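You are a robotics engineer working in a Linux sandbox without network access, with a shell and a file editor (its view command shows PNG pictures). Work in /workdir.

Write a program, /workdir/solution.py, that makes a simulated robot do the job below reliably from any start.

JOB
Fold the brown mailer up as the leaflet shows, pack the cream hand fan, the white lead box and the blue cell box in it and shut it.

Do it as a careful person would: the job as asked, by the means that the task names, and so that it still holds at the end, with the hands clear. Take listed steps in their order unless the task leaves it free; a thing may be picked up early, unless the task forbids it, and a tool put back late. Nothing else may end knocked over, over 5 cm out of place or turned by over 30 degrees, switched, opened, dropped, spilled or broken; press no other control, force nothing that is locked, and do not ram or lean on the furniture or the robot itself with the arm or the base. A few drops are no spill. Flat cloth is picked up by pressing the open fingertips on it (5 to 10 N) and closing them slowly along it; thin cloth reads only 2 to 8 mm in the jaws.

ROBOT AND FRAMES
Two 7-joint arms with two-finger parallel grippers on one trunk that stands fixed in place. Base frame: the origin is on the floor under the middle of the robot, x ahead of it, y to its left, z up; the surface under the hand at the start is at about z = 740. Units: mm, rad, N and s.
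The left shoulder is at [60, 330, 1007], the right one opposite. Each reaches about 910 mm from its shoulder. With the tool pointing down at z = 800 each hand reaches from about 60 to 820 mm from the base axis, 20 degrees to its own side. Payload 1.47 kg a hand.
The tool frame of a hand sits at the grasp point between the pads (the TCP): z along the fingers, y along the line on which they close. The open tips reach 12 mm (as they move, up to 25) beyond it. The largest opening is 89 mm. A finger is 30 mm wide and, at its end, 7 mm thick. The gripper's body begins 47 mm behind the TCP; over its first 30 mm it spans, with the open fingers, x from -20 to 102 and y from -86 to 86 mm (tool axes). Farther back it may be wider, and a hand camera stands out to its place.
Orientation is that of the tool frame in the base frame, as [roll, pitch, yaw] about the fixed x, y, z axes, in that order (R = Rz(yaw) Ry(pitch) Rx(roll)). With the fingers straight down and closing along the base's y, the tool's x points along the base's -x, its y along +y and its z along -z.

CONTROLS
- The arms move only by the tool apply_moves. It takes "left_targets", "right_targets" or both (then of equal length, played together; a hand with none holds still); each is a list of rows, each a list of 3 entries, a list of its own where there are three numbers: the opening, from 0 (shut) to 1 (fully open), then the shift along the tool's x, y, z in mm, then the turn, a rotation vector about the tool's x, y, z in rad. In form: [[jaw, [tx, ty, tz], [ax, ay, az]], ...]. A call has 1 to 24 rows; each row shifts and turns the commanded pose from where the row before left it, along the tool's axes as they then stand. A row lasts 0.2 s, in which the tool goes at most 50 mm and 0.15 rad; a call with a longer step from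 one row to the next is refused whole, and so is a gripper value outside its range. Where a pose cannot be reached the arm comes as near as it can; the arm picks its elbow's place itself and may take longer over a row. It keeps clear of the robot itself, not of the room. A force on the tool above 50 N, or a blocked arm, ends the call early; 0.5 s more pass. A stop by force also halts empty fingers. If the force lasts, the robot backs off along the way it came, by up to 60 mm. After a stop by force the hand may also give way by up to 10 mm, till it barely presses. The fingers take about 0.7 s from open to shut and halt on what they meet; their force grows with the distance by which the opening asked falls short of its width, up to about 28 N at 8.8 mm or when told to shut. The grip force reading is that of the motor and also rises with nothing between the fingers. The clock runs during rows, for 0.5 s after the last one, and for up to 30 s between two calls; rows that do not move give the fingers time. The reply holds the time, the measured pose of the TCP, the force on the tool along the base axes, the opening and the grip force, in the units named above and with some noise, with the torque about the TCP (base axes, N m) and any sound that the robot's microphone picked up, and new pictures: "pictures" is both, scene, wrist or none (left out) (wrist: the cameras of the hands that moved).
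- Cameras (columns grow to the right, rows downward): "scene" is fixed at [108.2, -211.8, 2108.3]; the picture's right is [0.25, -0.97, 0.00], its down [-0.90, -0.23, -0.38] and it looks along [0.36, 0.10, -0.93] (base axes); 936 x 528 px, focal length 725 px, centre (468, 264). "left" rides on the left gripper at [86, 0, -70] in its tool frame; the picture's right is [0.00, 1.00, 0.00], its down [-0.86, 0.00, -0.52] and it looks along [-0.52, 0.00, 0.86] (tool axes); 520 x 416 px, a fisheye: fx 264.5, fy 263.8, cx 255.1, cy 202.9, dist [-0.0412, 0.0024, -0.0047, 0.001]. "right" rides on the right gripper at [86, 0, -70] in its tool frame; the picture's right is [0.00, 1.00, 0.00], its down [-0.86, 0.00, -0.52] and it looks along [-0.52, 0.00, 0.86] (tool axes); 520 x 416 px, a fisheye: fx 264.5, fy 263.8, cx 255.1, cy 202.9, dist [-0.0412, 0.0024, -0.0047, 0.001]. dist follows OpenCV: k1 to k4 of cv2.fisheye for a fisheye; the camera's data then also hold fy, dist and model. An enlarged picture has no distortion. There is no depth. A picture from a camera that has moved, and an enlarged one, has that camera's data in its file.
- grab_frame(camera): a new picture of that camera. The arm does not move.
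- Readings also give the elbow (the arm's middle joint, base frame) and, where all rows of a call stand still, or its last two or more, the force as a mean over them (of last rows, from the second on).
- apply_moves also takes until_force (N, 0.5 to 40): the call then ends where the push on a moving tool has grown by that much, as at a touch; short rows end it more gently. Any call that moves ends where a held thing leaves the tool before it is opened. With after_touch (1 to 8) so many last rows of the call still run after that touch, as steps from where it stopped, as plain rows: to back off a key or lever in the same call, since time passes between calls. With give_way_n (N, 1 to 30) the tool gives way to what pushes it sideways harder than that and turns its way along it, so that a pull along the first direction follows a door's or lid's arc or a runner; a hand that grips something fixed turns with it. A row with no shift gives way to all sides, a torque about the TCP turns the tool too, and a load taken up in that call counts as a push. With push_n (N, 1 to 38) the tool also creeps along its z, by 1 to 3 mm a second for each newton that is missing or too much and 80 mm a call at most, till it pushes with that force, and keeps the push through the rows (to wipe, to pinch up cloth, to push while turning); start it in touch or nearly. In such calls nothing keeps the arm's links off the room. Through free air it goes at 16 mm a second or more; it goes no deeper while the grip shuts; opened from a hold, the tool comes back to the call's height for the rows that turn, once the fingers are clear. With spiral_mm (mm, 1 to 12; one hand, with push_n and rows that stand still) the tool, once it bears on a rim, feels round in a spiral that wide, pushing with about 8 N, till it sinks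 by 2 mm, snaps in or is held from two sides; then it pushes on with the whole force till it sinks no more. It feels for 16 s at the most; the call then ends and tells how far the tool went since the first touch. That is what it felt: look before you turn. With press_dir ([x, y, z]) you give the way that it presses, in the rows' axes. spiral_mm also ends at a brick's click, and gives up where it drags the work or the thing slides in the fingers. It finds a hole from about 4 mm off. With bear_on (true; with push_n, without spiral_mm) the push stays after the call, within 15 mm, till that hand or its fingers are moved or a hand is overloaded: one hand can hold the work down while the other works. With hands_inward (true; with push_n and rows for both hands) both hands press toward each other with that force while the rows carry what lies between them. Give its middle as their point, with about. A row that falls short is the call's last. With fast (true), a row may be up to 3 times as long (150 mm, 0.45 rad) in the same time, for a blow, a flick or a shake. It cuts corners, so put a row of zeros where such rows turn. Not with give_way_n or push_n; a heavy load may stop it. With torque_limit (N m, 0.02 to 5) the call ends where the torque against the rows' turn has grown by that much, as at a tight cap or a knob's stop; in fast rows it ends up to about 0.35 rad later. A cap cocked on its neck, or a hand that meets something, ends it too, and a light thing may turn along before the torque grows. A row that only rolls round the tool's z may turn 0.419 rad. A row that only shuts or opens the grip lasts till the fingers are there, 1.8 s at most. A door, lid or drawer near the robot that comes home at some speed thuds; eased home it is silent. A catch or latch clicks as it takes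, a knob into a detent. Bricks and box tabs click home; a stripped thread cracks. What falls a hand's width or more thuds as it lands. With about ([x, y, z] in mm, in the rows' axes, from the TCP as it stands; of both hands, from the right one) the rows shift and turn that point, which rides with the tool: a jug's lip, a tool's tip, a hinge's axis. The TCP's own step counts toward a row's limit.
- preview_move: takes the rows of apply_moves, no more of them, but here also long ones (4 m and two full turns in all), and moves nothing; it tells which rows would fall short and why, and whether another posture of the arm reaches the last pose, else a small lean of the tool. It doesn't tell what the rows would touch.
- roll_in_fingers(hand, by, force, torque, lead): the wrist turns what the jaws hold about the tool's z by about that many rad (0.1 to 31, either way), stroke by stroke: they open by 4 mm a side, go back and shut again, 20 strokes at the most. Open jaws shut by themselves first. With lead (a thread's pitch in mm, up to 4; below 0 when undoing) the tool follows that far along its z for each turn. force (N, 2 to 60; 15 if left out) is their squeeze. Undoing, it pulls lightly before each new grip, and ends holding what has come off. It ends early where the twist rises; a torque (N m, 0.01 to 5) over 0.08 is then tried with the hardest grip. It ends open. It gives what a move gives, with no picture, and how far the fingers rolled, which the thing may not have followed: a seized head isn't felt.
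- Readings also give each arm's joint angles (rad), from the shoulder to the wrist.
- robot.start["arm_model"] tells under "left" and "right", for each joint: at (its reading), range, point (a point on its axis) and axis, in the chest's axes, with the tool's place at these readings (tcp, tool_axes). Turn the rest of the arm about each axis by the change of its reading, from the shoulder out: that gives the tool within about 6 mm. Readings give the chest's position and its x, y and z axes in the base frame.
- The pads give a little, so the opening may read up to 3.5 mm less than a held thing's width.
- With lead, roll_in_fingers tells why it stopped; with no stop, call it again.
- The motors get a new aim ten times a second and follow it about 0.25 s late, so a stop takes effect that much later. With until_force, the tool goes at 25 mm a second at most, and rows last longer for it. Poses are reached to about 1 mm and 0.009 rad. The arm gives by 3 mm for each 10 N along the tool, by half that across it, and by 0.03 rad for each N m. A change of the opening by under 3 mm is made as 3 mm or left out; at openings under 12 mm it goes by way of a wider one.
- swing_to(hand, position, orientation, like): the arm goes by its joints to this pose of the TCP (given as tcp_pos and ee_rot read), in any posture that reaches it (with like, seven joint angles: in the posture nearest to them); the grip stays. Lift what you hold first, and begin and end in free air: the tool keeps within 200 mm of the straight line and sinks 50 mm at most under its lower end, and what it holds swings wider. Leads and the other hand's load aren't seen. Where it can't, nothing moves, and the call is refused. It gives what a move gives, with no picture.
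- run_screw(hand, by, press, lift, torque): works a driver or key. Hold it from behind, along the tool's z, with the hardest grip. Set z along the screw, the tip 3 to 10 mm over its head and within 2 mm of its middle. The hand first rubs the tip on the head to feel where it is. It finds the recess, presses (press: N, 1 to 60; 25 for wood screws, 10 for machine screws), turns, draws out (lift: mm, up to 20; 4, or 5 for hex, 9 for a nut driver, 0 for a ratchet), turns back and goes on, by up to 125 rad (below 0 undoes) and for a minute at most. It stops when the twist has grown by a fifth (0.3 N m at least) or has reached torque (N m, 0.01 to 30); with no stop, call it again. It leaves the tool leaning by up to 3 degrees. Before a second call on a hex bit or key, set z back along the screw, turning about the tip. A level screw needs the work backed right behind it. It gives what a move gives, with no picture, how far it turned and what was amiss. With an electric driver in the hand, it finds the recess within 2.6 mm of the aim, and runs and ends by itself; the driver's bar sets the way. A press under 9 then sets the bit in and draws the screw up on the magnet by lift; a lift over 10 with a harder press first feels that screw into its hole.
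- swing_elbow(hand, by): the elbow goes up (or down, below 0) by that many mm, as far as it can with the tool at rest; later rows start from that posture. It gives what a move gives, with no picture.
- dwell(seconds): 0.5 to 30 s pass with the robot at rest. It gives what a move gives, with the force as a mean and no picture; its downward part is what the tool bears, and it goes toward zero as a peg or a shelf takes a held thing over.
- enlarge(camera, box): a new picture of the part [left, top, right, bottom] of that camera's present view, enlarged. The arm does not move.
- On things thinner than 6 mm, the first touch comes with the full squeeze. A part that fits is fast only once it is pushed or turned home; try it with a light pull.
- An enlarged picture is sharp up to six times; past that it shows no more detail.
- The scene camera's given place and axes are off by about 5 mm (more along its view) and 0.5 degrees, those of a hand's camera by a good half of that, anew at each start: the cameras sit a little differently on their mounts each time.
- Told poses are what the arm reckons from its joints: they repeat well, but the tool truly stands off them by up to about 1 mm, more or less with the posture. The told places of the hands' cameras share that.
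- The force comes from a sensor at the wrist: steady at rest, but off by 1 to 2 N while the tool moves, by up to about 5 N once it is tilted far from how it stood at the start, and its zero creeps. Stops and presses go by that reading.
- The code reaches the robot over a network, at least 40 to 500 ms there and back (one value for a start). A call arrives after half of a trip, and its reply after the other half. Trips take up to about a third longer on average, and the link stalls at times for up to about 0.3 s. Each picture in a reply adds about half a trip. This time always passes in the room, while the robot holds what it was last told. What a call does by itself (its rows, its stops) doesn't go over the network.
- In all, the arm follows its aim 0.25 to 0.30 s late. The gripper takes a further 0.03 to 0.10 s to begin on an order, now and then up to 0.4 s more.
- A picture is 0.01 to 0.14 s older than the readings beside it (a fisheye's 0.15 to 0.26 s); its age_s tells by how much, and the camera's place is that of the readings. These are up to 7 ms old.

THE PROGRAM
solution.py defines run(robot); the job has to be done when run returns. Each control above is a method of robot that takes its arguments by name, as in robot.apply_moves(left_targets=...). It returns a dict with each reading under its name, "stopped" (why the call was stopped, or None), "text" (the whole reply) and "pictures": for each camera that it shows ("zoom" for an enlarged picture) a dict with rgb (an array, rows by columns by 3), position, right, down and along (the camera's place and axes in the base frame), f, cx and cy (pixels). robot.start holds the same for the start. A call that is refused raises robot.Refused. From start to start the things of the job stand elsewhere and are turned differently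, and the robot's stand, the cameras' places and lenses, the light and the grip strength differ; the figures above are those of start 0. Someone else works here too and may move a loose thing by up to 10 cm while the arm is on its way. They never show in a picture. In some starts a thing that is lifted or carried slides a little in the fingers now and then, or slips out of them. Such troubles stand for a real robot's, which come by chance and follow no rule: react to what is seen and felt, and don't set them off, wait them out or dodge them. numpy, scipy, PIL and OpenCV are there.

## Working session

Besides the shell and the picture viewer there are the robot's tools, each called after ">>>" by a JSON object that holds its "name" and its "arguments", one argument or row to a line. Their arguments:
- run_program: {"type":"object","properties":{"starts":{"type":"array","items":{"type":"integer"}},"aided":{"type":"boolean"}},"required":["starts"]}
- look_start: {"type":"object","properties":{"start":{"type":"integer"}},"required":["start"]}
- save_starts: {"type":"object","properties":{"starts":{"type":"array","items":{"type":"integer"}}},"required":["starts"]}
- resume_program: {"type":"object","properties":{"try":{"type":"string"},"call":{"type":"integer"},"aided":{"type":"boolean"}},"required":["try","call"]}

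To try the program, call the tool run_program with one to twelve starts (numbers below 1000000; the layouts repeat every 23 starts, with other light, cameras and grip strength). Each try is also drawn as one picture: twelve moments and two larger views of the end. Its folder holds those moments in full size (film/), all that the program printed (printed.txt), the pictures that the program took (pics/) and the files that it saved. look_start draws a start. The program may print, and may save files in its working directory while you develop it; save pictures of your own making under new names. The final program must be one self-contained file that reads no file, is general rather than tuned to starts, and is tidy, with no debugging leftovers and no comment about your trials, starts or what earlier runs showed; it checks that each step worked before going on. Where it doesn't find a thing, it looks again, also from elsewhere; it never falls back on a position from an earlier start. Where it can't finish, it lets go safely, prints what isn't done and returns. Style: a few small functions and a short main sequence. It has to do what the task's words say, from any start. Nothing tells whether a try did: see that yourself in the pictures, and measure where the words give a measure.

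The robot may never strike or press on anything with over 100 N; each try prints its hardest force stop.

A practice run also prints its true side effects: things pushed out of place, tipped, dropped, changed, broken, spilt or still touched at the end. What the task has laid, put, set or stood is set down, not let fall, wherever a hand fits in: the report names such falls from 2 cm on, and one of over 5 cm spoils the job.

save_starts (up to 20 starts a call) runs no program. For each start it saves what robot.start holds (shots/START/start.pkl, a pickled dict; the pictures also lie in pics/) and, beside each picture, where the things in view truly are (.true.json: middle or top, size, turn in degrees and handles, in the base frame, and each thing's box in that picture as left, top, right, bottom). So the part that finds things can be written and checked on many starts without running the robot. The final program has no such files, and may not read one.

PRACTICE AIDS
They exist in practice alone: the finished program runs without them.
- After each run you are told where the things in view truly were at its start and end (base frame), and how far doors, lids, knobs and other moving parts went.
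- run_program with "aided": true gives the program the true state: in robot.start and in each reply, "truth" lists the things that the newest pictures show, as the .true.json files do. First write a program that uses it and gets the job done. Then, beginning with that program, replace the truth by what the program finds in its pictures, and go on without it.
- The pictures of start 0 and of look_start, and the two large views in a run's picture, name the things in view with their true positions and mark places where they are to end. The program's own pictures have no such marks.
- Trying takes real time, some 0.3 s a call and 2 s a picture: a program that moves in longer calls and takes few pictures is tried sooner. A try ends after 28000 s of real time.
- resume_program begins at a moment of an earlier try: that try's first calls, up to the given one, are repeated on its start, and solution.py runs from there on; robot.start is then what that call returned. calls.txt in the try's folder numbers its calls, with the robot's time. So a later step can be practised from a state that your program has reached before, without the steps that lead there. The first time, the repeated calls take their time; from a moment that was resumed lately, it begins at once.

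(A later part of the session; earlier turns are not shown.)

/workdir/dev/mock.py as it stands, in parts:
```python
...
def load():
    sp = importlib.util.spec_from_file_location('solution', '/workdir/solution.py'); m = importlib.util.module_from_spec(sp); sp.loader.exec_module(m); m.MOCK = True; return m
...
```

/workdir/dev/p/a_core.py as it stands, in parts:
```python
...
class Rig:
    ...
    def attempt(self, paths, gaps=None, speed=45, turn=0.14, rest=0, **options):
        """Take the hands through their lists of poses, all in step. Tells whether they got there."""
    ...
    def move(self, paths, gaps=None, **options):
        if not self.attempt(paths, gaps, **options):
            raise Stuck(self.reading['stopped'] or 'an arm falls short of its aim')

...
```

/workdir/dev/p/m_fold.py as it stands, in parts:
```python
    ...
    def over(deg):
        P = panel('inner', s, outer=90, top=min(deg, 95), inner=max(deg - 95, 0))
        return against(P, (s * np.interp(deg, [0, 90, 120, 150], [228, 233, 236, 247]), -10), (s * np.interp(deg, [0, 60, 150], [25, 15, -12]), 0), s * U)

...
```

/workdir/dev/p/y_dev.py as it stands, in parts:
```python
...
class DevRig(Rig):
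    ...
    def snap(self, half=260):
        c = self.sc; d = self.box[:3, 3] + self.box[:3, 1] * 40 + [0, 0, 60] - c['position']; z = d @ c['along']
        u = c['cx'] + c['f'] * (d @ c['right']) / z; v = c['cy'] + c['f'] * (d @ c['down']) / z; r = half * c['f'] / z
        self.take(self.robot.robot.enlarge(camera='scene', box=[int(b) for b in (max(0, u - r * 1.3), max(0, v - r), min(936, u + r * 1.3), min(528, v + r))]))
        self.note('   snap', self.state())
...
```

```bash
cd /workdir; cat dev/p/m_fold.py dev/p/n_lid.py dev/p/x_main.py dev/p/y_dev.py
```

```text
def lifting_side(rig):
    """The side on which the front wall lies nearer to the table's edge; if it is about level, that of the farther arm."""
    return 1 if rig.box[:3, 0] @ rig.edge[:3, 1] < np.clip(rig.box[1, 3] / 1000, -0.06, 0.06) else -1


def overhang(rig):
    """How far the blank may stand out past the table's edge: less where the robot's stand is close to it."""
    return np.interp(rig.edge[:3, 3] @ rig.edge[:3, 1], [210, 260], [10, 18])


def overhanging(rig):
    """Where the blank has to lie for a finger to get under the end of its front wall, past the table's
    edge and at an easy distance from the lifting arm's shoulder."""
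    s, (along, inward) = lifting_side(rig), rig.edge[:3, :2].T
    end = np.linalg.inv(rig.edge) @ rig.box @ [s * 98, -HALF_V - WALL, 0, 1]
    place = pose(-(end[1] + overhang(rig) + 15 * abs(rig.box[:3, 0] @ inward)) * inward) @ rig.box
    while from_shoulder(s, place @ pose((s * 98, -205, 0))) < 365:
        place = pose(-s * 2 * along) @ place
    return place


def working_spot(rig, deepest=175):
    """The place within easy reach of both arms, no further from the edge than the flat lid has room for."""
    inward = rig.edge[:3, 1]
    edge = rig.edge[:3, 3] @ inward
    return pose(inward * np.clip(450, edge + 95, edge + deepest) + TABLE * Z, rig.edge[:3, :3])


def drag_to_edge(rig):
    for _ in range(7):
        s, way = -lifting_side(rig), step_between(rig.box, overhanging(rig))[0]
        if abs(rig.edge[:3, 1] @ rig.box[:3, :3] @ way) < overhang(rig) / 4 and np.linalg.norm(way) < 15:
            return
        touch = tips((0, 60, CARD), gap=OPEN)
        rig.move({s: pose(25 * Z) @ touch}, {s: OPEN})
        rig.press(s, touch, 6)
        rig.note('drag', way)  # DEV
        rig.attempt({s: pose(1.4 * way + 2 * unit(way)) @ rig.here(s)}, speed=5, push_n=6)
        rig.lift(s, 40 * Z)
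        look(rig)
    raise Stuck("the blank does not slide to the table's edge")


def fold_front_wall(rig):
    """One finger of the open hand dips past the table's edge, feels for the wall, lifts it and creases it down over the floor."""
    def at(deg, deeper=0):
        tip_on = deg > 72
        p = panel('front', front=deg) @ [s * 98, -HALF_V - WALL + 10 * tip_on + deeper, 0, 1]
        return tips(p[:3], (0, -18), -s * U, OPEN, (0, -s * OPEN / 2, 0 if tip_on else -10))
    drag_to_edge(rig)
    s = lifting_side(rig)
    holder, beyond = tips((-s * 25, 52, CARD + 6), (-s * 25, 0), -s * U, OPEN), at(0, -4)
    rig.move({s: pose(70 * Z) @ beyond @ pose(-25 * Z), -s: pose(30 * Z) @ holder}, {s: OPEN, -s: OPEN})
    rig.press(-s, holder, 20, 2 * V)
    rig.move({s: beyond @ pose(-25 * Z)})
    rig.attempt({s: beyond}, speed=5, until_force=5)
    if apart(rig.here(s), beyond) > 8:
        raise Stuck('the finger does not get down past the front wall')
    rig.attempt({s: at(0, 12)}, speed=1.5, until_force=3)
    felt = np.clip(rig.here(s)[1, 3] - at(0)[1, 3], -2, 4)
    rig.note('felt', felt)  # DEV
    rig.move({s: [at(deg, np.interp(deg, [20, 45], [felt + 4.5, 1])) for deg in (2, *range(5, 41, 5))]}, speed=8)
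    rig.move({s: [at(deg) for deg in range(48, 121, 8)]}, speed=12)
    rig.move({s: [at(deg) for deg in range(124, 153, 4)]}, rest=2)
    rig.move({s: [at(deg) for deg in range(132, 59, -20)] + [pose(60 * Z) @ at(60)]})
    rig.lift(-s, 110 * Z)


def pinch_front_wall(rig, s, u=60, lean=18):
    grasp = tips((s * u, -HALF_V, 42), (s * lean, 0), s * U)
    rig.move({s: pose((0, -14, 60)) @ grasp}, {s: 70}, rest=1)
    rig.move({s: [pose(-10 * V) @ grasp, grasp]}, speed=25)
    if not 1 < rig.grip(s, 0) < 7:
        raise Stuck('the front wall is not between the fingers')
    return grasp


def slide(rig, s, place):
    """Slide the mailer to a place by its front wall. The hand keeps its grip."""
    grasp = pinch_front_wall(rig, s)
    rig.box = place
    rig.move({s: [pose(Z) @ grasp, grasp], -s: lookout(-s)}, speed=25, turn=0.07, rest=2, pictures='wrist')
    measure(rig, rig.pictures(), {'front': 90, 'back': rig.fold['back'], 'lid': rig.fold['lid']})
    rig.fold['front'] = 70
    return rig.here(s)


def centre(rig):
    spot = working_spot(rig, 270)
    shift, turn = step_between(rig.box, spot)
    if np.linalg.norm(shift) > 30 or abs(turn[2]) > 0.15:
        slide(rig, -1, spot)
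        rig.grip(-1, 50)
        rig.lift(-1, 90 * Z)
        look(rig, back=90)


def behind_lid(s, deg, u, r, lean):
    """Shut fingertips against the outside of the back wall or lid, which stand at deg, r from the floor's crease."""
    back = np.interp(deg, [110, 165], [15, 6])
    return tips((s * u, HALF_V + r * cos(deg) + back * sin(deg), r * sin(deg) - back * cos(deg)), (s * lean[0], lean[1]))


def under_wing(s, deg):
    return behind_lid(s, deg, np.interp(deg, [50, 90], [130, 88]), 155, (np.interp(deg, [35, 95], [68, 50]), np.interp(deg, [35, 95], [-20, 30])))


def raise_lid(rig, s):
    """The other hand slides the blank to the working spot by its front wall and tips it up, so that
    hand s gets under the lid's wing and can raise the lid and the back wall together."""
    grasp, under = slide(rig, -s, working_spot(rig)), under_wing(s, 32)
    rig.move({-s: turned(V, -s * 21, -s * FLAP_END * U) @ grasp, s: pose((s * 110, -90, 130)) @ under}, {s: 0}, speed=30)
    rig.move({s: [pose((s * 90, 0, 60)) @ under, pose((s * 60, 0, 6)) @ under]})
    rig.move({s: under}, speed=20)
    rig.move({-s: grasp}, speed=15)
    rig.grip(-s, 60)
    holder = tips((-s * 25, -5, CARD + 4), (-s * 20, -14), -s * U)
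    rig.shift(-s, 80 * Z)
    rig.move({-s: [pose(120 * Z) @ holder, pose(50 * Z) @ holder]}, {-s: 0})
    rig.press(-s, holder)
    rig.move({s: [under_wing(s, deg) for deg in range(35, 96, 10)]}, speed=20, rest=1)
    rig.move({s: [under_wing(s, deg) for deg in range(85, 34, -10)]}, speed=30)
    rig.lift(-s, 110 * Z)


def fold_back_wall(rig, s):
    """Crease the back wall down over the floor, so that it stays upright when it has sprung back."""
    raise_lid(rig, s)
    holder = tips((-s * 166, -10, CARD + 7), (-s * 36, 0), V - s * U)
    rig.move({-s: [pose((-s * 20, 0, 100)) @ holder, pose(20 * Z) @ holder]})
    rig.press(-s, holder, 20, -3 * V)
    over = [behind_lid(s, 97, 30, 120, (38, 32)), behind_lid(s, 100, -30, 80, (30, 26))]
    over += [behind_lid(s, deg, -40, 54, (22, np.interp(deg, [104, 140], [22, 0]))) for deg in range(106, 171, 8)]
    rig.move({s: [under_wing(s, deg) for deg in range(45, 96, 10)] + over[:3]}, speed=20)
    rig.move({s: over[3:]}, speed=5, rest=2)
    rig.call('dwell', seconds=7)
    rig.move({s: over[-2:1:-2] + [behind_lid(s, 82, 0, 80, (25, 24)), behind_lid(s, 76, 230, 110, (28, 15))]}, speed=30)
    rig.lift(-s, (-s * 30, 0, 110))


def fold_ears(rig, s):
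    """Walk the shut fingertips round each ear's hinge until it lies close to its wall.
    The other hand holds the floor down, and its body keeps the lid from tipping forward."""
    def back(deg):
        at = s * (115 + np.interp(deg, [-60, 0, 90], [52, 63, 50])), 114
        return against(panel('back_ear', s, back=87, back_ear=deg), at, (s * 34, np.interp(deg, [-60, 0, 120, 165], [4, -4, -14, -26])), s * U)

    def front(deg):
        return against(panel('front_ear', s, front=68, front_ear=deg), (s * 167, -105), (s * 15, 0), s * U)

    holder = tips((-s * 65, 14, CARD), cam=-s * U)
    rig.move({-s: [pose((-s * 150, -20, 120)) @ holder, pose((-s * 40, -50, 100)) @ holder, pose((0, -25, 40)) @ holder],
              s: [pose((s * 100, -120, 60)) @ back(-75), pose((s * 80, 30, 40)) @ back(-75)]}, {s: 0, -s: 0})
    rig.press(-s, holder, 18)
    rig.move({s: pose((0, 30, 40)) @ back(-75)})
    for ear, first, last in ((back, -75, 166), (front, -45, 160)):
        rig.move({s: pose((105 - ear(first)[2, 3]) * Z) @ ear(first)}, rest=1)
        rig.move({s: ear(first)}, speed=25)
        rig.move({s: [ear(deg) for deg in [*range(first, last, 15), last]]}, speed=15, rest=1)
        rig.move({s: [ear(135), ear(105), ear(70), pose((s * 50, 0, 70)) @ ear(60)]})
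    rig.lift(-s, (-s * 40, -50, 100))


def straighten_back(rig, s):
    """Push the lid from behind until the back wall stands upright, so that its ears lie under the side walls' tops."""
    way = [behind_lid(s, 70, 230, 110, (28, 15)), behind_lid(s, 72, 60, 110, (28, 24))]
    rig.move({s: way}, {s: 0})
    rig.move({s: behind_lid(s, 93, 60, 110, (28, 24))}, speed=8, rest=1)
    rig.move({s: way[::-1]})


def fold_side(rig, s):
    """Raise the side flap, roll its inner wall over the ears and push its tabs along the floor to their slots."""
    def under(deg):
        spin = np.interp(deg, [50, 90], [0, 90])
        return against(panel('outer', s, outer=deg), (s * 228, -10), (s * np.interp(deg, [40, 90], [62, 25]), 0), cos(spin) * V + s * sin(spin) * U)

    def over(deg):
        P = panel('inner', s, outer=90, top=min(deg, 95), inner=max(deg - 95, 0))
        return against(P, (s * np.interp(deg, [0, 90, 120, 150], [228, 233, 236, 247]), -10), (s * np.interp(deg, [0, 60, 150], [25, 15, -12]), 0), s * U)

    start = tips((s * 216, -10, 66), (s * 62, 0))
    grasp = pinch_front_wall(rig, -s, 38, 25)
    if rig.fold['back'] < 88:
        straighten_back(rig, s)
    rig.move({s: pose((s * 90, 0, 70)) @ start}, {s: 0})
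    pivot = HALF_U if rig.fold.get(HAND[-s] + '_outer', 0) > 45 else FLAP_END
    rig.move({-s: turned(V, -s * np.degrees(np.arcsin(92 / (pivot + 228))), -s * pivot * U) @ grasp}, speed=30)
    rig.move({s: [pose((s * 60, 0, 5)) @ start, start]}, speed=25)
    rig.move({-s: grasp, s: under(42)}, speed=12)
    rig.bear(-s, grasp, 15, 3)
    rig.move({s: [under(deg) for deg in range(50, 91, 10)]}, speed=15)
    low = tips((s * 75, -10, 9), (-s * 14, 0), s * U)
    rig.move({s: [over(deg) for deg in range(15, 156, 10)] + [low]}, speed=12)
    rig.attempt({s: low}, rest=20, push_n=27, press_dir=(low[:3, :3].T @ unit([s, 0, 0.15])).tolist())
    rig.lift(s, -s * 40 * U)
    rig.move({s: [tips((s * 84, -10, 90), cam=s * U), tips((s * 170, -10, 140), cam=s * U)]}, speed=25)
    rig.grip(-s, 50)
    rig.lift(-s, 90 * Z)


def seat_tabs(rig, s):
    """Press on top of the doubled side wall, which sends its tabs down into their slots."""
    seat = tips((s * 114, -10, 72), cam=s * U)
    rig.move({s: [pose((s * 20, 0, 70)) @ seat, pose(10 * Z) @ seat]}, {s: 0})
    rig.attempt({s: pose(-12 * Z) @ seat}, speed=3, until_force=15)
    rig.move({s: pose((s * 60, 0, 70)) @ seat})


def fold_wings(rig):
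    """Both hands pinch a wing from above; each in turn bends its own in while the other steadies the lid."""
    def grasp(s, deg, back_off=0):
        upright = tips((s * 143, HALF_V, 180), (s * 24, 0), -s * U)
        return panel('wing', s, back=90, wing=deg) @ np.linalg.inv(panel('back', back=90)) @ upright @ pose(-back_off * Z)
    rig.move({s: pose((s * 40, -90, 20)) @ grasp(s, 0, 55) for s in HAND}, {s: 70 for s in HAND})
    rig.move({s: [grasp(s, 0, 55), grasp(s, 0)] for s in HAND}, speed=25)
    rig.move({s: grasp(s, 0) for s in HAND}, {s: 0 for s in HAND})
    for s in HAND:
        rig.move({s: [grasp(s, deg) for deg in (*range(20, 121, 20), 100, 80, 60)]}, speed=15)
    rig.attempt({s: grasp(s, 60) for s in HAND}, {s: 24 for s in HAND})
    rig.move({s: [grasp(s, 60, 55), pose((s * 70, -20, 0)) @ grasp(s, 60, 55)] for s in HAND})


def over_wing(s, u):
    return tips((s * u, HALF_V, 160), (s * 65, 0), s * U, 64)


def flatten_wings(rig):
    """From both sides at once, slide the open jaws over the lid's edges and squeeze the wings flat against it."""
    rig.move({s: [pose((s * 30, 0, 50)) @ over_wing(s, 175), over_wing(s, 165)] for s in HAND}, {s: 64 for s in HAND}, rest=1)
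    rig.move({s: over_wing(s, 78) for s in HAND}, speed=10)
    rig.move({s: over_wing(s, 78) for s in HAND}, {s: 0 for s in HAND}, rest=4)


def fold_tuck(rig, s=1):
    """Sweep the tuck flap forward while the other hand still holds the lid."""
    def sweep(deg):
        return against(panel('tuck', back=90, tuck=deg), (s * 20, 337), (s * 25, np.interp(deg, [0, 60], [10, 0])), s * U)
    def leave(h):
        rig.grip(h, 64)
        rig.move({h: over_wing(h, 170)}, speed=20)
    flatten_wings(rig)
    leave(s)
    rig.move({s: [pose((s * 160, 30, 10)) @ sweep(0), pose(30 * V) @ sweep(0)]}, {s: 0}, rest=1)
    rig.move({s: [sweep(deg) for deg in (*range(0, 121, 15), 120, 100, 75, 50)] + [pose((s * 60, 0, 40)) @ sweep(50)]}, speed=12)
    leave(-s)


def lead_flap_in(rig, s=1):
    """The open jaws of hand s straddle the lid's front edge, bend the tuck flap under and lead it in behind
    the front wall; the other hand keeps the mailer from sliding back."""
    def astride(lid, flap, reach=47, lean=0):
        p = panel('tuck', back=90, lid=lid, tuck=flap) @ [0, 294 + reach, 0, 1]
        return tips(p[:3], (0, lean), s * U, 56, (0, s * 28, 0))
    def bent(lid, lean, flap=118):
        return astride(lid, flap, 56 * cos(lid + lean) / sin(flap), lean)
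    def on_lid(lid):
        p = panel('lid', back=90, lid=lid) @ [0, 250, 0, 1]
        return tips(p[:3], (0, 0), s * U, 60, (0, -s * 30, 0))
    stop = against(panel('back', back=90), (0, HALF_V + 30), (-s * 55, 36))
    way_in = [pose((-s * 185, 20, 100)) @ stop, pose((-s * 120, 28, 50)) @ stop, pose((-s * 40, 25, 10)) @ stop]
    first = np.clip(rig.fold['lid'], 0, 35)
    bend = [astride(first + more, flap) for more, flap in ((0, 45), (2, 60), (9, 74), (20, 90))]
    bend += [bent(lid, lean) for lid, lean in ((35, 0), (45, -4), (55, -9), (60, -11)) if lid > first + 24]
    rig.move({-s: way_in, s: pose(25 * Z) @ bend[0]}, {-s: 0, s: 56}, rest=1)
    rig.move({-s: [pose(15 * V) @ stop, stop]}, speed=15)
    rig.move({s: bend}, speed=12)
    rig.move({s: [bent(66, -14), bent(74, -18)]}, speed=5)
    rig.move({s: on_lid(75)}, {s: 60}, speed=5)
    rig.move({s: [on_lid(81), on_lid(88)]}, speed=8)
    rig.move({s: pose(45 * Z) @ rig.here(s), -s: way_in[::-1]})


def press_lid(rig, s=1):
    """Press the lid home. Tells whether it went down level with the walls."""
    top = tips((0, -48, 67.5), cam=s * U)
    rig.move({s: [pose((s * 40, 0, 90)) @ top, pose(40 * Z) @ top]}, {s: 0})
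    rig.attempt({s: pose(-4 * Z) @ top}, speed=5, until_force=18)
    height = rig.measured(s)[2, 3] - (rig.box @ top)[2, 3]
    rig.note('lid top', height)  # DEV
    rig.move({s: pose(70 * Z) @ top})
    return height < 6


def fold(rig, what, action, **ranges):
    """Do a folding step until each named crease (lowest angle, first guess, highest angle) stands within its range."""
    for _ in range(3):
        rig.note('==', what)  # DEV
        try:
            action(rig)
        except Stuck as trouble:
            print(f'Trouble in trying to {what}:', trouble)
            rig.let_go()
        look(rig, **{name: usual for name, (_, usual, _) in ranges.items()})
        if all(low <= rig.fold[name] <= high for name, (low, _, high) in ranges.items()):
            return
    raise Stuck(f'could not {what}')


def lock_side(rig, s):
    """Fold a side wall and seat it, until both of its tabs have been heard to click home."""
    side, clicks = HAND[s], rig.clicks
    rig.fold.update({side + '_top': 87, side + '_inner': 93, side + '_front_ear': 90, side + '_back_ear': 90})
    for _ in range(3):
        fold(rig, f'fold the {side} side', lambda rig: fold_side(rig, s), **{side + '_outer': (80, 90, 100)})
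        seat_tabs(rig, s)
        if rig.clicks >= clicks + 2:
            return
    raise Stuck(f'the {side} tabs do not click home')


def shut(rig):
    fold(rig, 'lead the tuck flap in', lead_flap_in, lid=(70, 78, 100), tuck=(76, 95, 150))
    for _ in range(3):
        level = press_lid(rig)
        look(rig, lid=80)
        if level and rig.fold['lid'] > 81:
            return
    raise Stuck('the lid does not stay down')


def job(rig):
    pictures = survey(rig)
    clear_space(rig, pictures, [rig.box, overhanging(rig), working_spot(rig), working_spot(rig, 270)])
    look(rig)
    fold(rig, 'raise the front wall', fold_front_wall, front=(58, 75, 100))
    sides = iter((1, -1, 1))
    fold(rig, 'raise the back wall', lambda rig: fold_back_wall(rig, next(sides)), back=(80, 97, 110), left_back_ear=(-80, -38, 30), right_back_ear=(-80, -38, 30))
    centre(rig)
    for s, side in HAND.items():
        fold(rig, f'turn the {side} ears in', lambda rig: fold_ears(rig, s), **{f'{side}_{end}_ear': (50, 83, 130) for end in ('front', 'back')})
    for s in HAND:
        lock_side(rig, s)
    rig.fold.update(front=89, back=90, left_outer=90, right_outer=90, lid=0)
    for name in ITEMS:
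        rig.note('==', name)  # DEV
        pack(rig, name)
    look(rig, left_wing=0, right_wing=0, lid=0)
    fold(rig, 'bend the wings in', fold_wings, left_wing=(45, 58, 110), right_wing=(45, 58, 110))
    fold(rig, 'bend the tuck flap in', fold_tuck, left_wing=(87, 100, 125), right_wing=(87, 93, 125), tuck=(45, 60, 100), lid=(-15, 0, 15))
    shut(rig)


def run(robot):
    rig = Rig(robot)
    try:
        job(rig)
    except Stuck as trouble:
        print('Not done:', trouble)
        rig.let_go()

np.set_printoptions(precision=1, suppress=True, linewidth=200)
import pickle, zlib, os, sys, time
REPLAY = None
SNAP = ()
class Tape:
    """records replies; plays the first ones back when a try is resumed"""
    def __init__(s, robot):
        s.refused = []; s.robot = robot; s.Refused = robot.Refused; s.log = [('start', s.pack(robot.start))]; s.old = []; s.start = robot.start
        if REPLAY and not globals().get('MOCK'):
            s.old = pickle.load(open(f'/workdir/runs/{REPLAY[0]}/tape.pkl', 'rb'))[:REPLAY[1] + 1]
            s.log = s.old[:1]; s.start = s.unpack(s.old[0][1])
    def pack(s, r): return None if globals().get('MOCK') else zlib.compress(pickle.dumps(dict(r)), 1)
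    def unpack(s, b): return pickle.loads(zlib.decompress(b))
    def live(s): return len(s.log) >= len(s.old)
    def __getattr__(s, name):
        def f(**a):
            if not s.live():
                n, b = s.old[len(s.log)]; assert n == name, (len(s.log), n, name)
                s.log.append((n, b)); return s.unpack(b)
            try: r = getattr(s.robot, name)(**a)
            except s.Refused as e: s.refused.append((len(s.log), name, str(e))); raise
            s.log.append((name, s.pack(r))); return r
        return f
    def save(s):
        if not globals().get('MOCK'): pickle.dump(s.log, open('tape.pkl', 'wb'))
def short(k): return ''.join(w[0] for w in k.replace('_', ' ').split())
class DevRig(Rig):
    def __init__(self, robot):
        super().__init__(Tape(robot)); self.truth = {}; self.take(self.reading); self.lines = []; self.sc = self.reading['pictures']['scene']; DevRig.me = self
    def take(self, r):
        self.last = {x['name']: x for x in r.get('truth', []) or []}
        for k, x in self.last.items():
            if k in ITEMS and k in self.truth and np.linalg.norm(np.subtract(x['centre'], self.truth[k]['centre'])) > 3:
                self.note('   moved', k, (np.linalg.inv(self.box) @ [*x['centre'], 1])[:3], 'yaw', x['yaw'] - place_of(self.box)[2], 'tilt', x['tilt'])
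        self.truth.update(self.last)
    def note(self, *a):
        self.lines.append(' '.join(f'{x:.3g}' if isinstance(x, (float, np.floating)) else str(x) for x in a))
    def call(self, name, **a):
        try: super().call(name, **a)
        except Stuck as e: self.note('!! refused', str(e)[:150]); raise
        r = self.reading; f = sys._getframe(1)
        while f.f_code.co_name in ('attempt', 'move', 'shift', 'grip', 'bear', 'press', 'lift', 'swing'): f = f.f_back
        hands = [s for s in (-1, 1) if HAND[s] + '_targets' in a or name != 'apply_moves']
        odd = [(r['stopped'] or '').replace('as much as was asked', 'asked.')[:90]] + [l for l in r['text'].split('\n') if 'out of reach' in l] + [str(r.get('heard') or '')]
        if f.f_code.co_name != 'raise_elbow': self.note(len(self.robot.log) - 1, f"t{r['time']:.0f} {f.f_code.co_name}:{f.f_lineno}", *(f"{HAND[s][0]}{np.int32((np.linalg.inv(self.box) @ self.measured(s) @ [0, 0, tip_reach(self.opening(s)), 1])[:3].round())} F{np.int32(self.force(s).round())} g{self.opening(s):.0f}" for s in hands), *('!! ' + x for x in odd if x))
        if r.get('truth'): self.take(r)
        if f.f_code.co_name in SNAP and self.robot.live(): self.snap()
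    def state(self):
        m = self.last.get('brown mailer'); d = ''
        if m: d = f"d={np.array(place_of(np.linalg.inv(self.box) @ on_table(*m['centre'][:2], m['yaw'])))} t{m['tilt']}"
        return d + ' ' + ' '.join(f"{short(k[13:])}={x['now']:.0f}" for k, x in sorted(self.last.items()) if 'now' in x and abs(x['now']) > 2.5)
    def snap(self, half=260):
        c = self.sc; d = self.box[:3, 3] + self.box[:3, 1] * 40 + [0, 0, 60] - c['position']; z = d @ c['along']
        u = c['cx'] + c['f'] * (d @ c['right']) / z; v = c['cy'] + c['f'] * (d @ c['down']) / z; r = half * c['f'] / z
        self.take(self.robot.robot.enlarge(camera='scene', box=[int(b) for b in (max(0, u - r * 1.3), max(0, v - r), min(936, u + r * 1.3), min(528, v + r))]))
        self.note('   snap', self.state())
    def compare(self, x, names, miss, seen):
        old, self.box = self.box, on_table(*x[:3])
        self.note('LOOK', np.array(x[:3]), 'moved', np.array(place_of(np.linalg.inv(old) @ self.box)), f'miss {miss:.3f} seen {seen:.2f}', *(f'{short(k)}={v:.0f}' for k, v in zip(names, x[3:])), '| true', self.state())
        self.box = old
Rig, plain_run = DevRig, run
def run(robot):
    t = time.time()
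    try: plain_run(robot)
    finally:
        me = DevRig.me; me.robot.save()
        if not globals().get('MOCK'): open('log.txt', 'w').write('\n'.join(me.lines) + '\n')
        print([l for l in me.lines if l.startswith('==')][-1:], f'{time.time() - t:.0f}s real')
```

```bash
cd /workdir/dev; ls ../runs | tail -12; ./cut 063_start42 "turn the right ears" zzzz 110 210
```

```text
061_start34
061_start35
061_start37
061_start39
061_start40
062_start34
063_start34
063_start35
063_start42
063_start43
063_start44
063_start45
== turn the right ears in
97 t220 fold_ears:817 l[-65 -11  43] F[0 0 0] g0 r[194 163  77] F[0 0 0] g0
98 t222 fold_ears:819 l[-65  14   7] F[0 0 0] g0
99 t224 fold_ears:819 l[-65  15   2] F[-3 -5 17] g0
100 t225 fold_ears:819 l[-65  15   2] F[ 0 -1 16] g0
101 t227 fold_ears:820 r[115 163  77] F[0 0 0] g0
102 t228 fold_ears:822 r[114 133  86] F[0 0 0] g0
103 t229 fold_ears:823 r[113 133  38] F[0 0 0] g0
104 t235 fold_ears:824 r[68 59 42] F[ 0 -1  0] g0
105 t237 fold_ears:825 r[206  39 113] F[0 0 0] g0
106 t239 fold_ears:822 r[ 141 -130   82] F[0 0 0] g0
107 t241 fold_ears:823 r[ 141 -130   12] F[0 0 0] g0
108 t246 fold_ears:824 r[ 70 -61  40] F[0 1 0] g0
109 t248 fold_ears:825 r[205 -53 113] F[0 0 0] g0
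110 t249 fold_ears:826 l[-106  -38   94] F[0 0 0] g0
LOOK [455.8  10.4 -87.7] moved [-3.   1.8  1. ] miss 0.021 seen 0.99 l=-7 f=65 b=89 rfe=74 rbe=83 | true d=[ 1.3 -0.9 -0.3] t0 rbe=86 rfe=82 rlw=9
== turn the left ears in
116 t265 fold_ears:817 l[-194  163   76] F[0 0 0] g0 r[ 65 -10  44] F[0 0 0] g0
117 t267 fold_ears:819 r[65 15  9] F[0 0 0] g0
118 t269 fold_ears:819 r[64 16  3] F[ 4 -5 16] g0
119 t270 fold_ears:819 r[64 16  3] F[ 2 -3 18] g0
120 t272 fold_ears:820 l[-115  162   76] F[0 0 0] g0
121 t274 fold_ears:822 l[-114  133   85] F[0 0 0] g0
122 t276 fold_ears:823 l[-114  133   36] F[0 0 0] g0
123 t281 fold_ears:824 l[-69  60  40] F[-1  0  0] g0
124 t283 fold_ears:825 l[-205   41  112] F[0 0 0] g0
125 t285 fold_ears:822 l[-142 -130   82] F[0 0 0] g0
126 t287 fold_ears:823 l[-142 -130   12] F[0 0 0] g0
127 t292 fold_ears:824 l[-70 -61  39] F[0 1 0] g0
128 t294 fold_ears:825 l[-206  -53  113] F[0 0 0] g0
129 t295 fold_ears:826 r[107 -37  94] F[1 1 0] g0
LOOK [456.6  10.4 -87.7] moved [-0.   0.8  0. ] miss 0.018 seen 0.99 l=-7 f=69 b=83 lfe=80 lbe=81 | true d=[ 0.4 -1.6 -0.3] t0 lbe=83 lfe=82 rbe=86 rfe=82 rlw=9
== fold the right side
135 t310 pinch_front_wall:736 l[-41 -90 109] F[0 0 0] g70
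136 t312 pinch_front_wall:737 l[-41 -76  48] F[0 0 0] g70
137 t314 pinch_front_wall:738 l[-39 -76  43] F[0 0 2] g3
138 t317 straighten_back:832 r[ 61 125 101] F[3 0 2] g0
139 t319 straighten_back:833 r[ 59  86 111] F[0 1 0] g0
140 t322 straighten_back:834 r[228 128  98] F[0 0 0] g0
141 t324 fold_side:851 r[306  -9 136] F[0 0 0] g0
142 t325 fold_side:853 l[-50 -77  84] F[0 0 0] g3
143 t328 fold_side:854 r[218  -8  67] F[4 1 1] g0
144 t329 fold_side:855 l[-39 -75  44] F[-1  1  3] g3 r[204 -10  69] F[ 1 -1 -1] g0
145 t331 fold_side:856 l[-39 -75  43] F[-2 -2 14] g3
146 t335 fold_side:857 r[133 -11 111] F[ 1 -1  0] g0
147 t339 fold_side:859 r[60 -2 56] F[ 0 -1  4] g0 !! stopped in row 18 (right hand): the force on the tool passed its limit at 56 N (the readin
148 t340 let_go:191 l[-37 -73  42] F[0 0 1] g19
149 t342 let_go:193 r[ 47  -5 123] F[0 0 0] g0
150 t344 let_go:193 l[-68 -73 104] F[0 0 0] g19
LOOK [465.7  13.7 -89.5] moved [-2.9  9.3 -1.7] miss 0.044 seen 0.99 l=-11 f=75 b=87 ro=46 | true d=[ 0.7 -0.7  0.5] t0 lbe=83 lfe=82 rbe=86 rfe=82 riw=48 rlw=12 row=48 rwt=20
LOOK [465.   13.6 -89.5] moved [-2.8  8.6 -1.7] miss 0.044 seen 0.99 l=-10 f=76 b=87 ro=47 | true d=[ 0.6 -0.   0.5] t0 lbe=83 lfe=82 rbe=86 rfe=82 riw=48 rlw=12 row=48 rwt=20
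LOOK [465.3  13.9 -89.4] moved [-3.1  8.9 -1.7] miss 0.045 seen 0.99 l=-11 f=75 b=87 ro=46 | true d=[ 0.8 -0.4  0.4] t0 lbe=83 lfe=82 rbe=86 rfe=82 riw=48 rlw=12 row=48 rwt=20
LOOK [465.2  13.3 -89.4] moved [-2.5  8.8 -1.7] miss 0.044 seen 0.99 l=-10 f=76 b=87 ro=47 | true d=[ 0.3 -0.2  0.4] t0 lbe=83 lfe=82 rbe=86 rfe=82 riw=48 rlw=12 row=48 rwt=20
LOOK [463.7  14.8 -89.9] moved [-4.1  7.4 -2.2] miss 0.050 seen 0.89 l=-8 f=78 b=86 ro=46 | true d=[1.8 1.3 0.9] t0 lbe=83 lfe=82 rbe=86 rfe=82 riw=48 rlw=12 row=48 rwt=20
LOOK [463.5  14.6 -90. ] moved [-3.9  7.1 -2.2] miss 0.049 seen 0.89 l=-8 f=78 b=86 ro=46 | true d=[1.6 1.5 1. ] t0 lbe=83 lfe=82 rbe=86 rfe=82 riw=48 rlw=12 row=48 rwt=20
LOOK [463.6  14.7 -90. ] moved [-4.   7.2 -2.2] miss 0.050 seen 0.89 l=-9 f=78 b=86 ro=46 | true d=[1.7 1.4 1. ] t0 lbe=83 lfe=82 rbe=86 rfe=82 riw=48 rlw=12 row=48 rwt=20
LOOK [463.6  14.6 -89.9] moved [-3.9  7.2 -2.2] miss 0.049 seen 0.89 l=-9 f=78 b=86 ro=46 | true d=[1.6 1.4 0.9] t0 lbe=83 lfe=82 rbe=86 rfe=82 riw=48 rlw=12 row=48 rwt=20
== fold the right side
160 t372 pinch_front_wall:736 l[-41 -89 107] F[0 0 0] g70
161 t374 pinch_front_wall:737 l[-42 -75  47] F[0 0 0] g70
162 t376 pinch_front_wall:738 l[-39 -74  41] F[0 0 2] g3
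163 t381 straighten_back:832 r[ 64 125  98] F[ 0 -1  0] g0
164 t383 straighten_back:833 r[ 64  87 108] F[1 2 1] g0
165 t385 straighten_back:834 r[231 128  95] F[0 0 0] g0
166 t387 fold_side:851 r[307 -10 134] F[0 0 0] g0
167 t389 fold_side:853 l[-51 -75  82] F[0 1 0] g3
168 t392 fold_side:854 r[218 -10  64] F[0 0 0] g0
169 t393 fold_side:855 l[-38 -75  42] F[0 0 1] g3 r[208 -10  67] F[0 0 0] g0
170 t395 fold_side:856 l[-38 -74  41] F[-2 -4 15] g3
171 t399 fold_side:857 r[135 -10 110] F[0 0 0] g0
172 t403 fold_side:859 r[67 -7 61] F[1 0 4] g0 !! stopped in row 17 (right hand): the force on the tool passed its limit at 61 N (the readin
173 t404 let_go:191 l[-38 -73  40] F[0 0 0] g19
174 t406 let_go:193 r[ 55  -7 127] F[0 0 0] g0
175 t408 let_go:193 l[-69 -72 103] F[0 0 0] g19
LOOK [470.2  13.9 -92.6] moved [ 0.7  6.6 -2.7] miss 0.045 seen 0.99 l=-9 f=76 b=95 ro=48 | true d=[-1.1  0.8  0.6] t0 lbe=82 lfe=82 rbe=86 rfe=82 riw=51 rlw=9 row=48 rwt=20
LOOK [470.2  13.8 -92.6] moved [ 0.8  6.6 -2.6] miss 0.044 seen 0.99 l=-10 f=76 b=95 ro=48 | true d=[-1.3  0.8  0.6] t0 lbe=82 lfe=82 rbe=86 rfe=82 riw=51 rlw=9 row=48 rwt=20
LOOK [470.4  13.8 -92.6] moved [ 0.8  6.7 -2.7] miss 0.045 seen 0.99 l=-10 f=76 b=95 ro=48 | true d=[-1.2  0.6  0.6] t0 lbe=82 lfe=82 rbe=86 rfe=82 riw=51 rlw=9 row=48 rwt=20
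LOOK [470.2  13.7 -92.5] moved [ 0.9  6.6 -2.6] miss 0.045 seen 0.99 l=-10 f=76 b=95 ro=48 | true d=[-1.3  0.8  0.5] t0 lbe=82 lfe=82 rbe=86 rfe=82 riw=51 rlw=9 row=48 rwt=20
LOOK [468.8  14.  -93. ] moved [ 0.6  5.2 -3. ] miss 0.048 seen 0.96 l=-9 f=78 b=94 ro=48 | true d=[-1.2  2.2  1. ] t0 lbe=82 lfe=82 rbe=86 rfe=82 riw=51 rlw=9 row=48 rwt=20
LOOK [468.7  13.9 -93. ] moved [ 0.7  5.1 -3.1] miss 0.047 seen 0.96 l=-9 f=78 b=94 ro=49 | true d=[-1.2  2.2  1. ] t0 lbe=82 lfe=82 rbe=86 rfe=82 riw=51 rlw=9 row=48 rwt=20
LOOK [468.8  13.9 -93. ] moved [ 0.7  5.2 -3. ] miss 0.047 seen 0.96 l=-9 f=78 b=94 ro=49 | true d=[-1.2  2.2  1. ] t0 lbe=82 lfe=82 rbe=86 rfe=82 riw=51 rlw=9 row=48 rwt=20
LOOK [468.6  14.  -93. ] moved [ 0.6  5.  -3.1] miss 0.047 seen 0.96 l=-9 f=78 b=94 ro=48 | true d=[-1.1  2.3  1. ] t0 lbe=82 lfe=82 rbe=86 rfe=82 riw=51 rlw=9 row=48 rwt=20
== fold the right side
185 t432 pinch_front_wall:736 l[-41 -90 107] F[0 0 0] g70
186 t434 pinch_front_wall:737 l[-42 -76  46] F[0 0 0] g70
187 t435 pinch_front_wall:738 l[-39 -76  41] F[0 0 2] g3
188 t439 fold_side:851 r[306 -10 132] F[0 0 0] g0
189 t440 fold_side:853 l[-51 -76  83] F[0 0 0] g3
190 t443 fold_side:854 r[216  -9  63] F[0 0 0] g0
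191 t444 fold_side:855 l[-38 -76  41] F[0 0 2] g3 r[205  -9  67] F[1 0 0] g0
192 t446 fold_side:856 l[-38 -75  41] F[-1 -2 13] g3
193 t450 fold_side:857 r[134  -9 110] F[1 0 0] g0
194 t454 fold_side:859 r[61 -7 55] F[0 0 4] g0 !! stopped in row 18 (right hand): the force on the tool passed its limit at 64 N (the readin
195 t456 let_go:191 l[-37 -75  40] F[0 0 0] g19
196 t457 let_go:193 r[ 48  -8 121] F[0 0 0] g0
197 t459 let_go:193 l[-67 -75 103] F[0 0 0] g19
LOOK [474.   15.9 -95.4] moved [-2.2  5.2 -2.4] miss 0.044 seen 0.99 l=-9 f=76 b=95 ro=49 | true d=[-1.2  0.9  0.4] t0 lbe=82 lfe=81 rbe=86 rfe=82 riw=53 rlw=9 row=48 rwt=20
LOOK [473.7  15.7 -95.5] moved [-2.   5.  -2.5] miss 0.045 seen 0.99 l=-10 f=77 b=95 ro=49 | true d=[-1.4  1.2  0.5] t0 lbe=82 lfe=81 rbe=86 rfe=82 riw=53 rlw=9 row=48 rwt=20
LOOK [473.8  16.  -95.4] moved [-2.3  5.  -2.4] miss 0.044 seen 0.99 l=-9 f=77 b=95 ro=48 | true d=[-1.1  1.1  0.4] t0 lbe=82 lfe=81 rbe=86 rfe=82 riw=53 rlw=9 row=48 rwt=20
LOOK [473.7  15.8 -95.4] moved [-2.   4.9 -2.4] miss 0.045 seen 0.99 l=-10 f=77 b=95 ro=49 | true d=[-1.4  1.2  0.4] t0 lbe=82 lfe=81 rbe=86 rfe=82 riw=53 rlw=9 row=48 rwt=20
LOOK [472.5  16.1 -95.8] moved [-2.3  3.7 -2.8] miss 0.043 seen 0.96 l=-8 f=78 b=93 ro=49 | true d=[-1.1  2.4  0.8] t0 lbe=82 lfe=81 rbe=86 rfe=82 riw=53 rlw=9 row=48 rwt=20
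LOOK [472.4  16.  -95.8] moved [-2.2  3.7 -2.8] miss 0.042 seen 0.96 l=-8 f=78 b=93 ro=49 | true d=[-1.2  2.5  0.8] t0 lbe=82 lfe=81 rbe=86 rfe=82 riw=53 rlw=9 row=48 rwt=20
LOOK [472.3  16.  -95.8] moved [-2.2  3.6 -2.8] miss 0.043 seen 0.96 l=-8 f=78 b=93 ro=49 | true d=[-1.2  2.6  0.8] t0 lbe=82 lfe=81 rbe=86 rfe=82 riw=53 rlw=9 row=48 rwt=20
LOOK [472.4  16.  -95.8] moved [-2.2  3.7 -2.8] miss 0.042 seen 0.96 l=-8 f=78 b=93 ro=49 | true d=[-1.2  2.5  0.8] t0 lbe=82 lfe=81 rbe=86 rfe=82 riw=53 rlw=9 row=48 rwt=20
207 t483 let_go:193 l[-199    6  382] F[0 0 0] g89
208 t484 let_go:193 r[203  27 378] F[1 0 0] g89
```

```bash
cd /workdir/dev; python3 - <<'E'
import pickle,zlib
t=pickle.load(open('/workdir/runs/063_start42/tape.pkl','rb'))
for i in (146,147,172,194):
    r=pickle.loads(zlib.decompress(t[i][1])); print(i, r['text'][:1300]); print()
E
ls ../runs/063_start42 ../runs/063_start42/film
```

```text
146 time: 334.7
left_tcp_pos: [380.9, 56.3, 805.3]
left_ee_rot: [-3.14, 0.444, 1.627]
left_contact_force: [-0.5, 3.3, 12.9]
left_still pressing with: 15
left_wrist_torque: [-0.46, 0.0, 0.4]
left_finger_gap: 3.0
left_grasp_force: 25.7
left_joint angles: [-0.454, 0.127, 1.108, 2.592, 0.845, 0.304, 1.471]
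left_elbow: [135.2, 314.0, 1295.0]
right_tcp_pos: [451.6, -132.9, 873.3]
right_ee_rot: [3.138, 0.437, -1.531]
right_contact_force: [-0.5, -0.9, -0.2]
right_wrist_torque: [0.0, -0.02, -0.01]
right_finger_gap: 0.0
right_grasp_force: 22.5
right_joint angles: [0.129, -0.017, 0.183, 2.405, 0.651, 0.744, 1.358]
right_elbow: [104.9, -314.1, 1301.1]
right joints allow a turn about the tool's z of: [1.571, -4.363]
chest position: [-0.3, 0.1, 1007.1]
chest axes: [[1.0, 0.0, 0.0002], [0.0, 1.0, -0.0001], [-0.0002, 0.0001, 1.0]]

147 time: 338.9
left_tcp_pos: [381.3, 55.5, 804.7]
left_ee_rot: [-3.14, 0.447, 1.629]
left_contact_force: [-0.2, 0.2, 1.0]
left_wrist_torque: [0.32, 0.07, 0.1]
left_finger_gap: 3.0
left_grasp_force: 25.0
left_joint angles: [-0.452, 0.131, 1.107, 2.59, 0.848, 0.298, 1.468]
left_elbow: [136.0, 315.2, 1294.0]
right_tcp_pos: [455.5, -44.3, 819.7]
right_ee_rot: [-3.105, -0.22, -1.527]
right_contact_force: [-0.7, 0.2, 4.2]
right_wrist_torque: [-0.1, 0.12, -0.06]
right_finger_gap: 0.0
right_grasp_force: 22.5
right_joint angles: [0.536, 0.342, 0.175, 2.044, -0.326, 0.895, 2.449]
right_elbow: [181.9, -246.9, 1266.0]
right joints allow a turn about the tool's z of: [0.698, -5.934]
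chest position: [0.2, 0.1, 1007.1]
chest axes: [[1.0, 0.0, -0.0002], [0.0, 1.0, -0.0001], [0.0002, 0.0001, 1.0]]
stops so far: 1, the hardest at 56 N
stopped in row 18 (right hand): the force on the tool passed its limit at 56 N (the readings are from after the stop); the commanded pose is now the measured one

172 time: 402.9
left_tcp_pos: [390.8, 63.1, 803.1]
left_ee_rot: [3.138, 0.438, 1.564]
left_contact_force: [-0.7, 0.5, 0.5]
left_wrist_torque: [0.05, 0.09, -0.07]
left_finger_gap: 2.7
left_grasp_force: 25.0
left_joint angles: [-0.209, 0.119, 0.819, 2.555, 0.846, 0.367, 1.384]
left_elbow: [136.8, 307.0, 1294.1]
right_tcp_pos: [456.8, -48.0, 825.0]
right_ee_rot: [-3.126, -0.197, -1.579]
right_contact_force: [-0.3, -1.1, 3.9]
right_wrist_torque: [-0.03, 0.08, -0.03]
right_finger_gap: 0.0
right_grasp_force: 21.6
right_joint angles: [0.449, 0.337, 0.244, 2.035, -0.305, 0.918, 2.466]
right_elbow: [185.0, -256.0, 1267.0]
right joints allow a turn about the tool's z of: [0.698, -5.934]
chest position: [0.0, -0.0, 1007.1]
chest axes: [[1.0, 0.0, 0.0], [0.0, 1.0, 0.0], [0.0, 0.0, 1.0]]
stops so far: 2, the hardest at 61 N
stopped in row 17 (right hand): the force on the tool passed its limit at 61 N (the readings are from after the stop); the commanded pose is now the measured one

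194 time: 454.3
left_tcp_pos: [395.9, 65.8, 803.5]
left_ee_rot: [-3.14, 0.452, 1.524]
left_contact_force: [-1.5, -0.1, 4.0]
left_wrist_torque: [-0.07, 0.08, -0.05]
left_finger_gap: 2.7
left_grasp_force: 24.7
left_joint angles: [-0.248, 0.138, 0.824, 2.534, 0.817, 0.403, 1.342]
left_elbow: [143.2, 311.0, 1292.1]
right_tcp_pos: [458.3, -41.9, 819.0]
right_ee_rot: [-3.124, -0.203, -1.623]
right_contact_force: [0.1, -0.5, 4.3]
right_wrist_torque: [-0.1, 0.03, -0.01]
right_finger_gap: 0.0
right_grasp_force: 22.5
right_joint angles: [0.635, 0.358, 0.056, 2.011, -0.229, 0.911, 2.463]
right_elbow: [181.0, -237.8, 1262.9]
right joints allow a turn about the tool's z of: [0.698, -5.934]
chest position: [0.0, -0.0, 1007.1]
chest axes: [[1.0, 0.0, 0.0], [0.0, 1.0, -0.0001], [0.0, 0.0001, 1.0]]
stops so far: 3, the hardest at 64 N
stopped in row 18 (right hand): the force on the tool passed its limit at 64 N (the readings are from after the stop); the commanded pose is now the measured one

../runs/063_start42:
calls.txt
film
film.png
log.txt
pics
printed.txt
solution.py
tape.pkl

../runs/063_start42/film:
00_0s.png
01_23s.png
02_43s.png
03_68s.png
04_95s.png
05_120s.png
06_152s.png
07_193s.png
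08_248s.png
09_314s.png
10_393s.png
11_484s.png
```

```bash
cd /workdir/dev; python3 - <<'E'
src=open('p/m_fold.py').read()
i=src.index('def fold_side'); j=src.index('def seat_tabs')
f=src[i:j]
f=f.replace("    rig.move({s: [over(deg) for deg in range(15, 156, 10)] + [low]}, speed=12)\n","""    rig.move({s: [over(deg) for deg in range(15, 96, 10)]}, speed=12); rig.snap(180)
    for deg in range(105,156,10):
        ok = rig.attempt({s: over(deg)}, speed=5, until_force=20, pictures='wrist'); rig.snap(180)
        if not ok: break
    ok = rig.attempt({s: low}, speed=3, until_force=20, pictures='wrist'); rig.snap(180)
    raise SystemExit
""")
open('p/z_exp.py','w').write('\n\n'+f)
E
./rp 063_start42 146
```

```text
REPLAY = ('063_start42', 146)
```

>>> {"name": "resume_program", "arguments": {
  "try": "063_start42",
  "call": 146,
  "aided": true
}}

```text
start 42: the program ran to its end; ended at 369 s after 16 calls; force stops 0; side effects: mailer front is still touched; mailer right inner is still touched; picture: runs/064_start42/film.png
truly, at the start (base frame, mm): brown mailer middle [505.0, -117.0, 741.0], turned -77.0 degrees; cream hand fan middle [553.0, 300.0, 761.0], turned -57.0 degrees; brown mailer inside top [509.0, -116.0, 743.0], turned -77.0 degrees; white lead box middle [466.0, -455.0, 750.0], turned 144.0 degrees; blue cell box middle [761.0, -303.0, 751.0], turned -65.0 degrees; brown mailer left inner wall middle [454.0, 104.0, 741.0], turned to 0.0 degrees (shut 90.0, open 0.0); brown mailer left wall top middle [462.0, 68.0, 741.0], turned to 0.0 degrees (shut 90.0, open 0.0); brown mailer left outer wall middle [471.0, 31.0, 741.0], turned to 0.0 degrees (shut 90.0, open 0.0); brown mailer left front ear middle [365.0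, 4.0, 741.0], turned to -0.0 degrees (shut 90.0, open 0.0); brown mailer left back ear middle [578.0, 53.0, 741.0], turned to 0.0 degrees (shut 90.0, open 0.0); brown mailer right front ear middle [432.0, -288.0, 741.0], turned to -0.0 degrees (shut 90.0, open 0.0); brown mailer front wall middle [397.0, -142.0, 741.0], turned to 0.0 degrees (shut 90.0, open 0.0); brown mailer right outer wall middle [539.0, -266.0, 741.0], turned to 0.0 degrees (shut 90.0, open 0.0); brown mailer right wall top middle [548.0, -302.0, 741.0], turned to 0.0 degrees (shut 90.0, open 0.0); brown mailer left lid wing middle [691.0, 62.0, 741.0], turned to 0.0 degrees (shut 90.0, open 0.0); brown mailer right inner wall middle [556.0, -338.0, 741.0], turned to 0.0 degrees (shut 90.0, open 0.0)
truly, at the end (base frame, mm): brown mailer middle [461.0, 12.0, 741.0], turned -87.0 degrees; cream hand fan middle [503.0, 368.0, 761.0], turned -57.0 degrees; brown mailer inside top [465.0, 12.0, 743.0], turned -87.0 degrees; white lead box middle [466.0, -455.0, 750.0], turned 144.0 degrees; blue cell box middle [671.0, -422.0, 751.0], turned -64.0 degrees; brown mailer right inner wall middle [466.0, -90.0, 783.0], turned to 113.5 degrees (shut 90.0, open 0.0); brown mailer right outer wall middle [467.0, -106.0, 776.0], turned to 89.5 degrees (shut 90.0, open 0.0); brown mailer right front ear middle [426.0, -105.0, 774.0], turned to 89.6 degrees (shut 90.0, open 0.0); brown mailer front wall middle [384.0, 8.0, 775.0], turned to 90.1 degrees (shut 90.0, open 0.0); brown mailer right wall top middle [467.0, -104.0, 812.0], turned to 45.3 degrees (shut 90.0, open 0.0); brown mailer right back ear middle [513.0, -100.0, 779.0], turned to 89.6 degrees (shut 90.0, open 0.0); brown mailer left front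 ear middle [412.0, 129.0, 774.0], turned to 81.7 degrees (shut 90.0, open 0.0); brown mailer back wall middle [541.0, 17.0, 775.0], turned to 82.5 degrees (shut 90.0, open 0.0); brown mailer left outer wall middle [452.0, 164.0, 742.0], turned to 0.6 degrees (shut 90.0, open 0.0); brown mailer left back ear middle [500.0, 134.0, 778.0], turned to 82.6 degrees (shut 90.0, open 0.0); brown mailer right lid wing middle [559.0, -115.0, 886.0], turned to 12.5 degrees (shut 90.0, open 0.0)
truly, parts that move: brown mailer left inner wall turns from 90 (shut) to 0 (open) degrees: 0 at the start, 0 to 4.1 on the way, 1 at the end; brown mailer left wall top turns from 90 (shut) to 0 (open) degrees: 0 at the start, 0 to 4.6 on the way, 1.6 at the end; brown mailer left outer wall turns from 90 (shut) to 0 (open) degrees: 0 at the start, -0.1 to 6.8 on the way, 0.6 at the end; brown mailer left front ear turns from 90 (shut) to 0 (open) degrees: -0 at the start, -16.3 to 157.7 on the way, 81.7 at the end; brown mailer left back ear turns from 90 (shut) to 0 (open) degrees: 0 at the start, -74 to 157.5 on the way, 82.6 at the end; brown mailer right front ear turns from 90 (shut) to 0 (open) degrees: -0 at the start, -16.3 to 158.6 on the way, 89.6 at the end; brown mailer front wall turns from 90 (shut) to 0 (open) degrees: 0 at the start, 0 to 142.7 on the way, 90.1 at the end; brown mailer right outer wall turns from 90 (shut) to 0 (open) degrees: 0 at the start, -0.1 to 90.4 on the way, 89.5 at the end
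['== fold the right side'] 99s real
```

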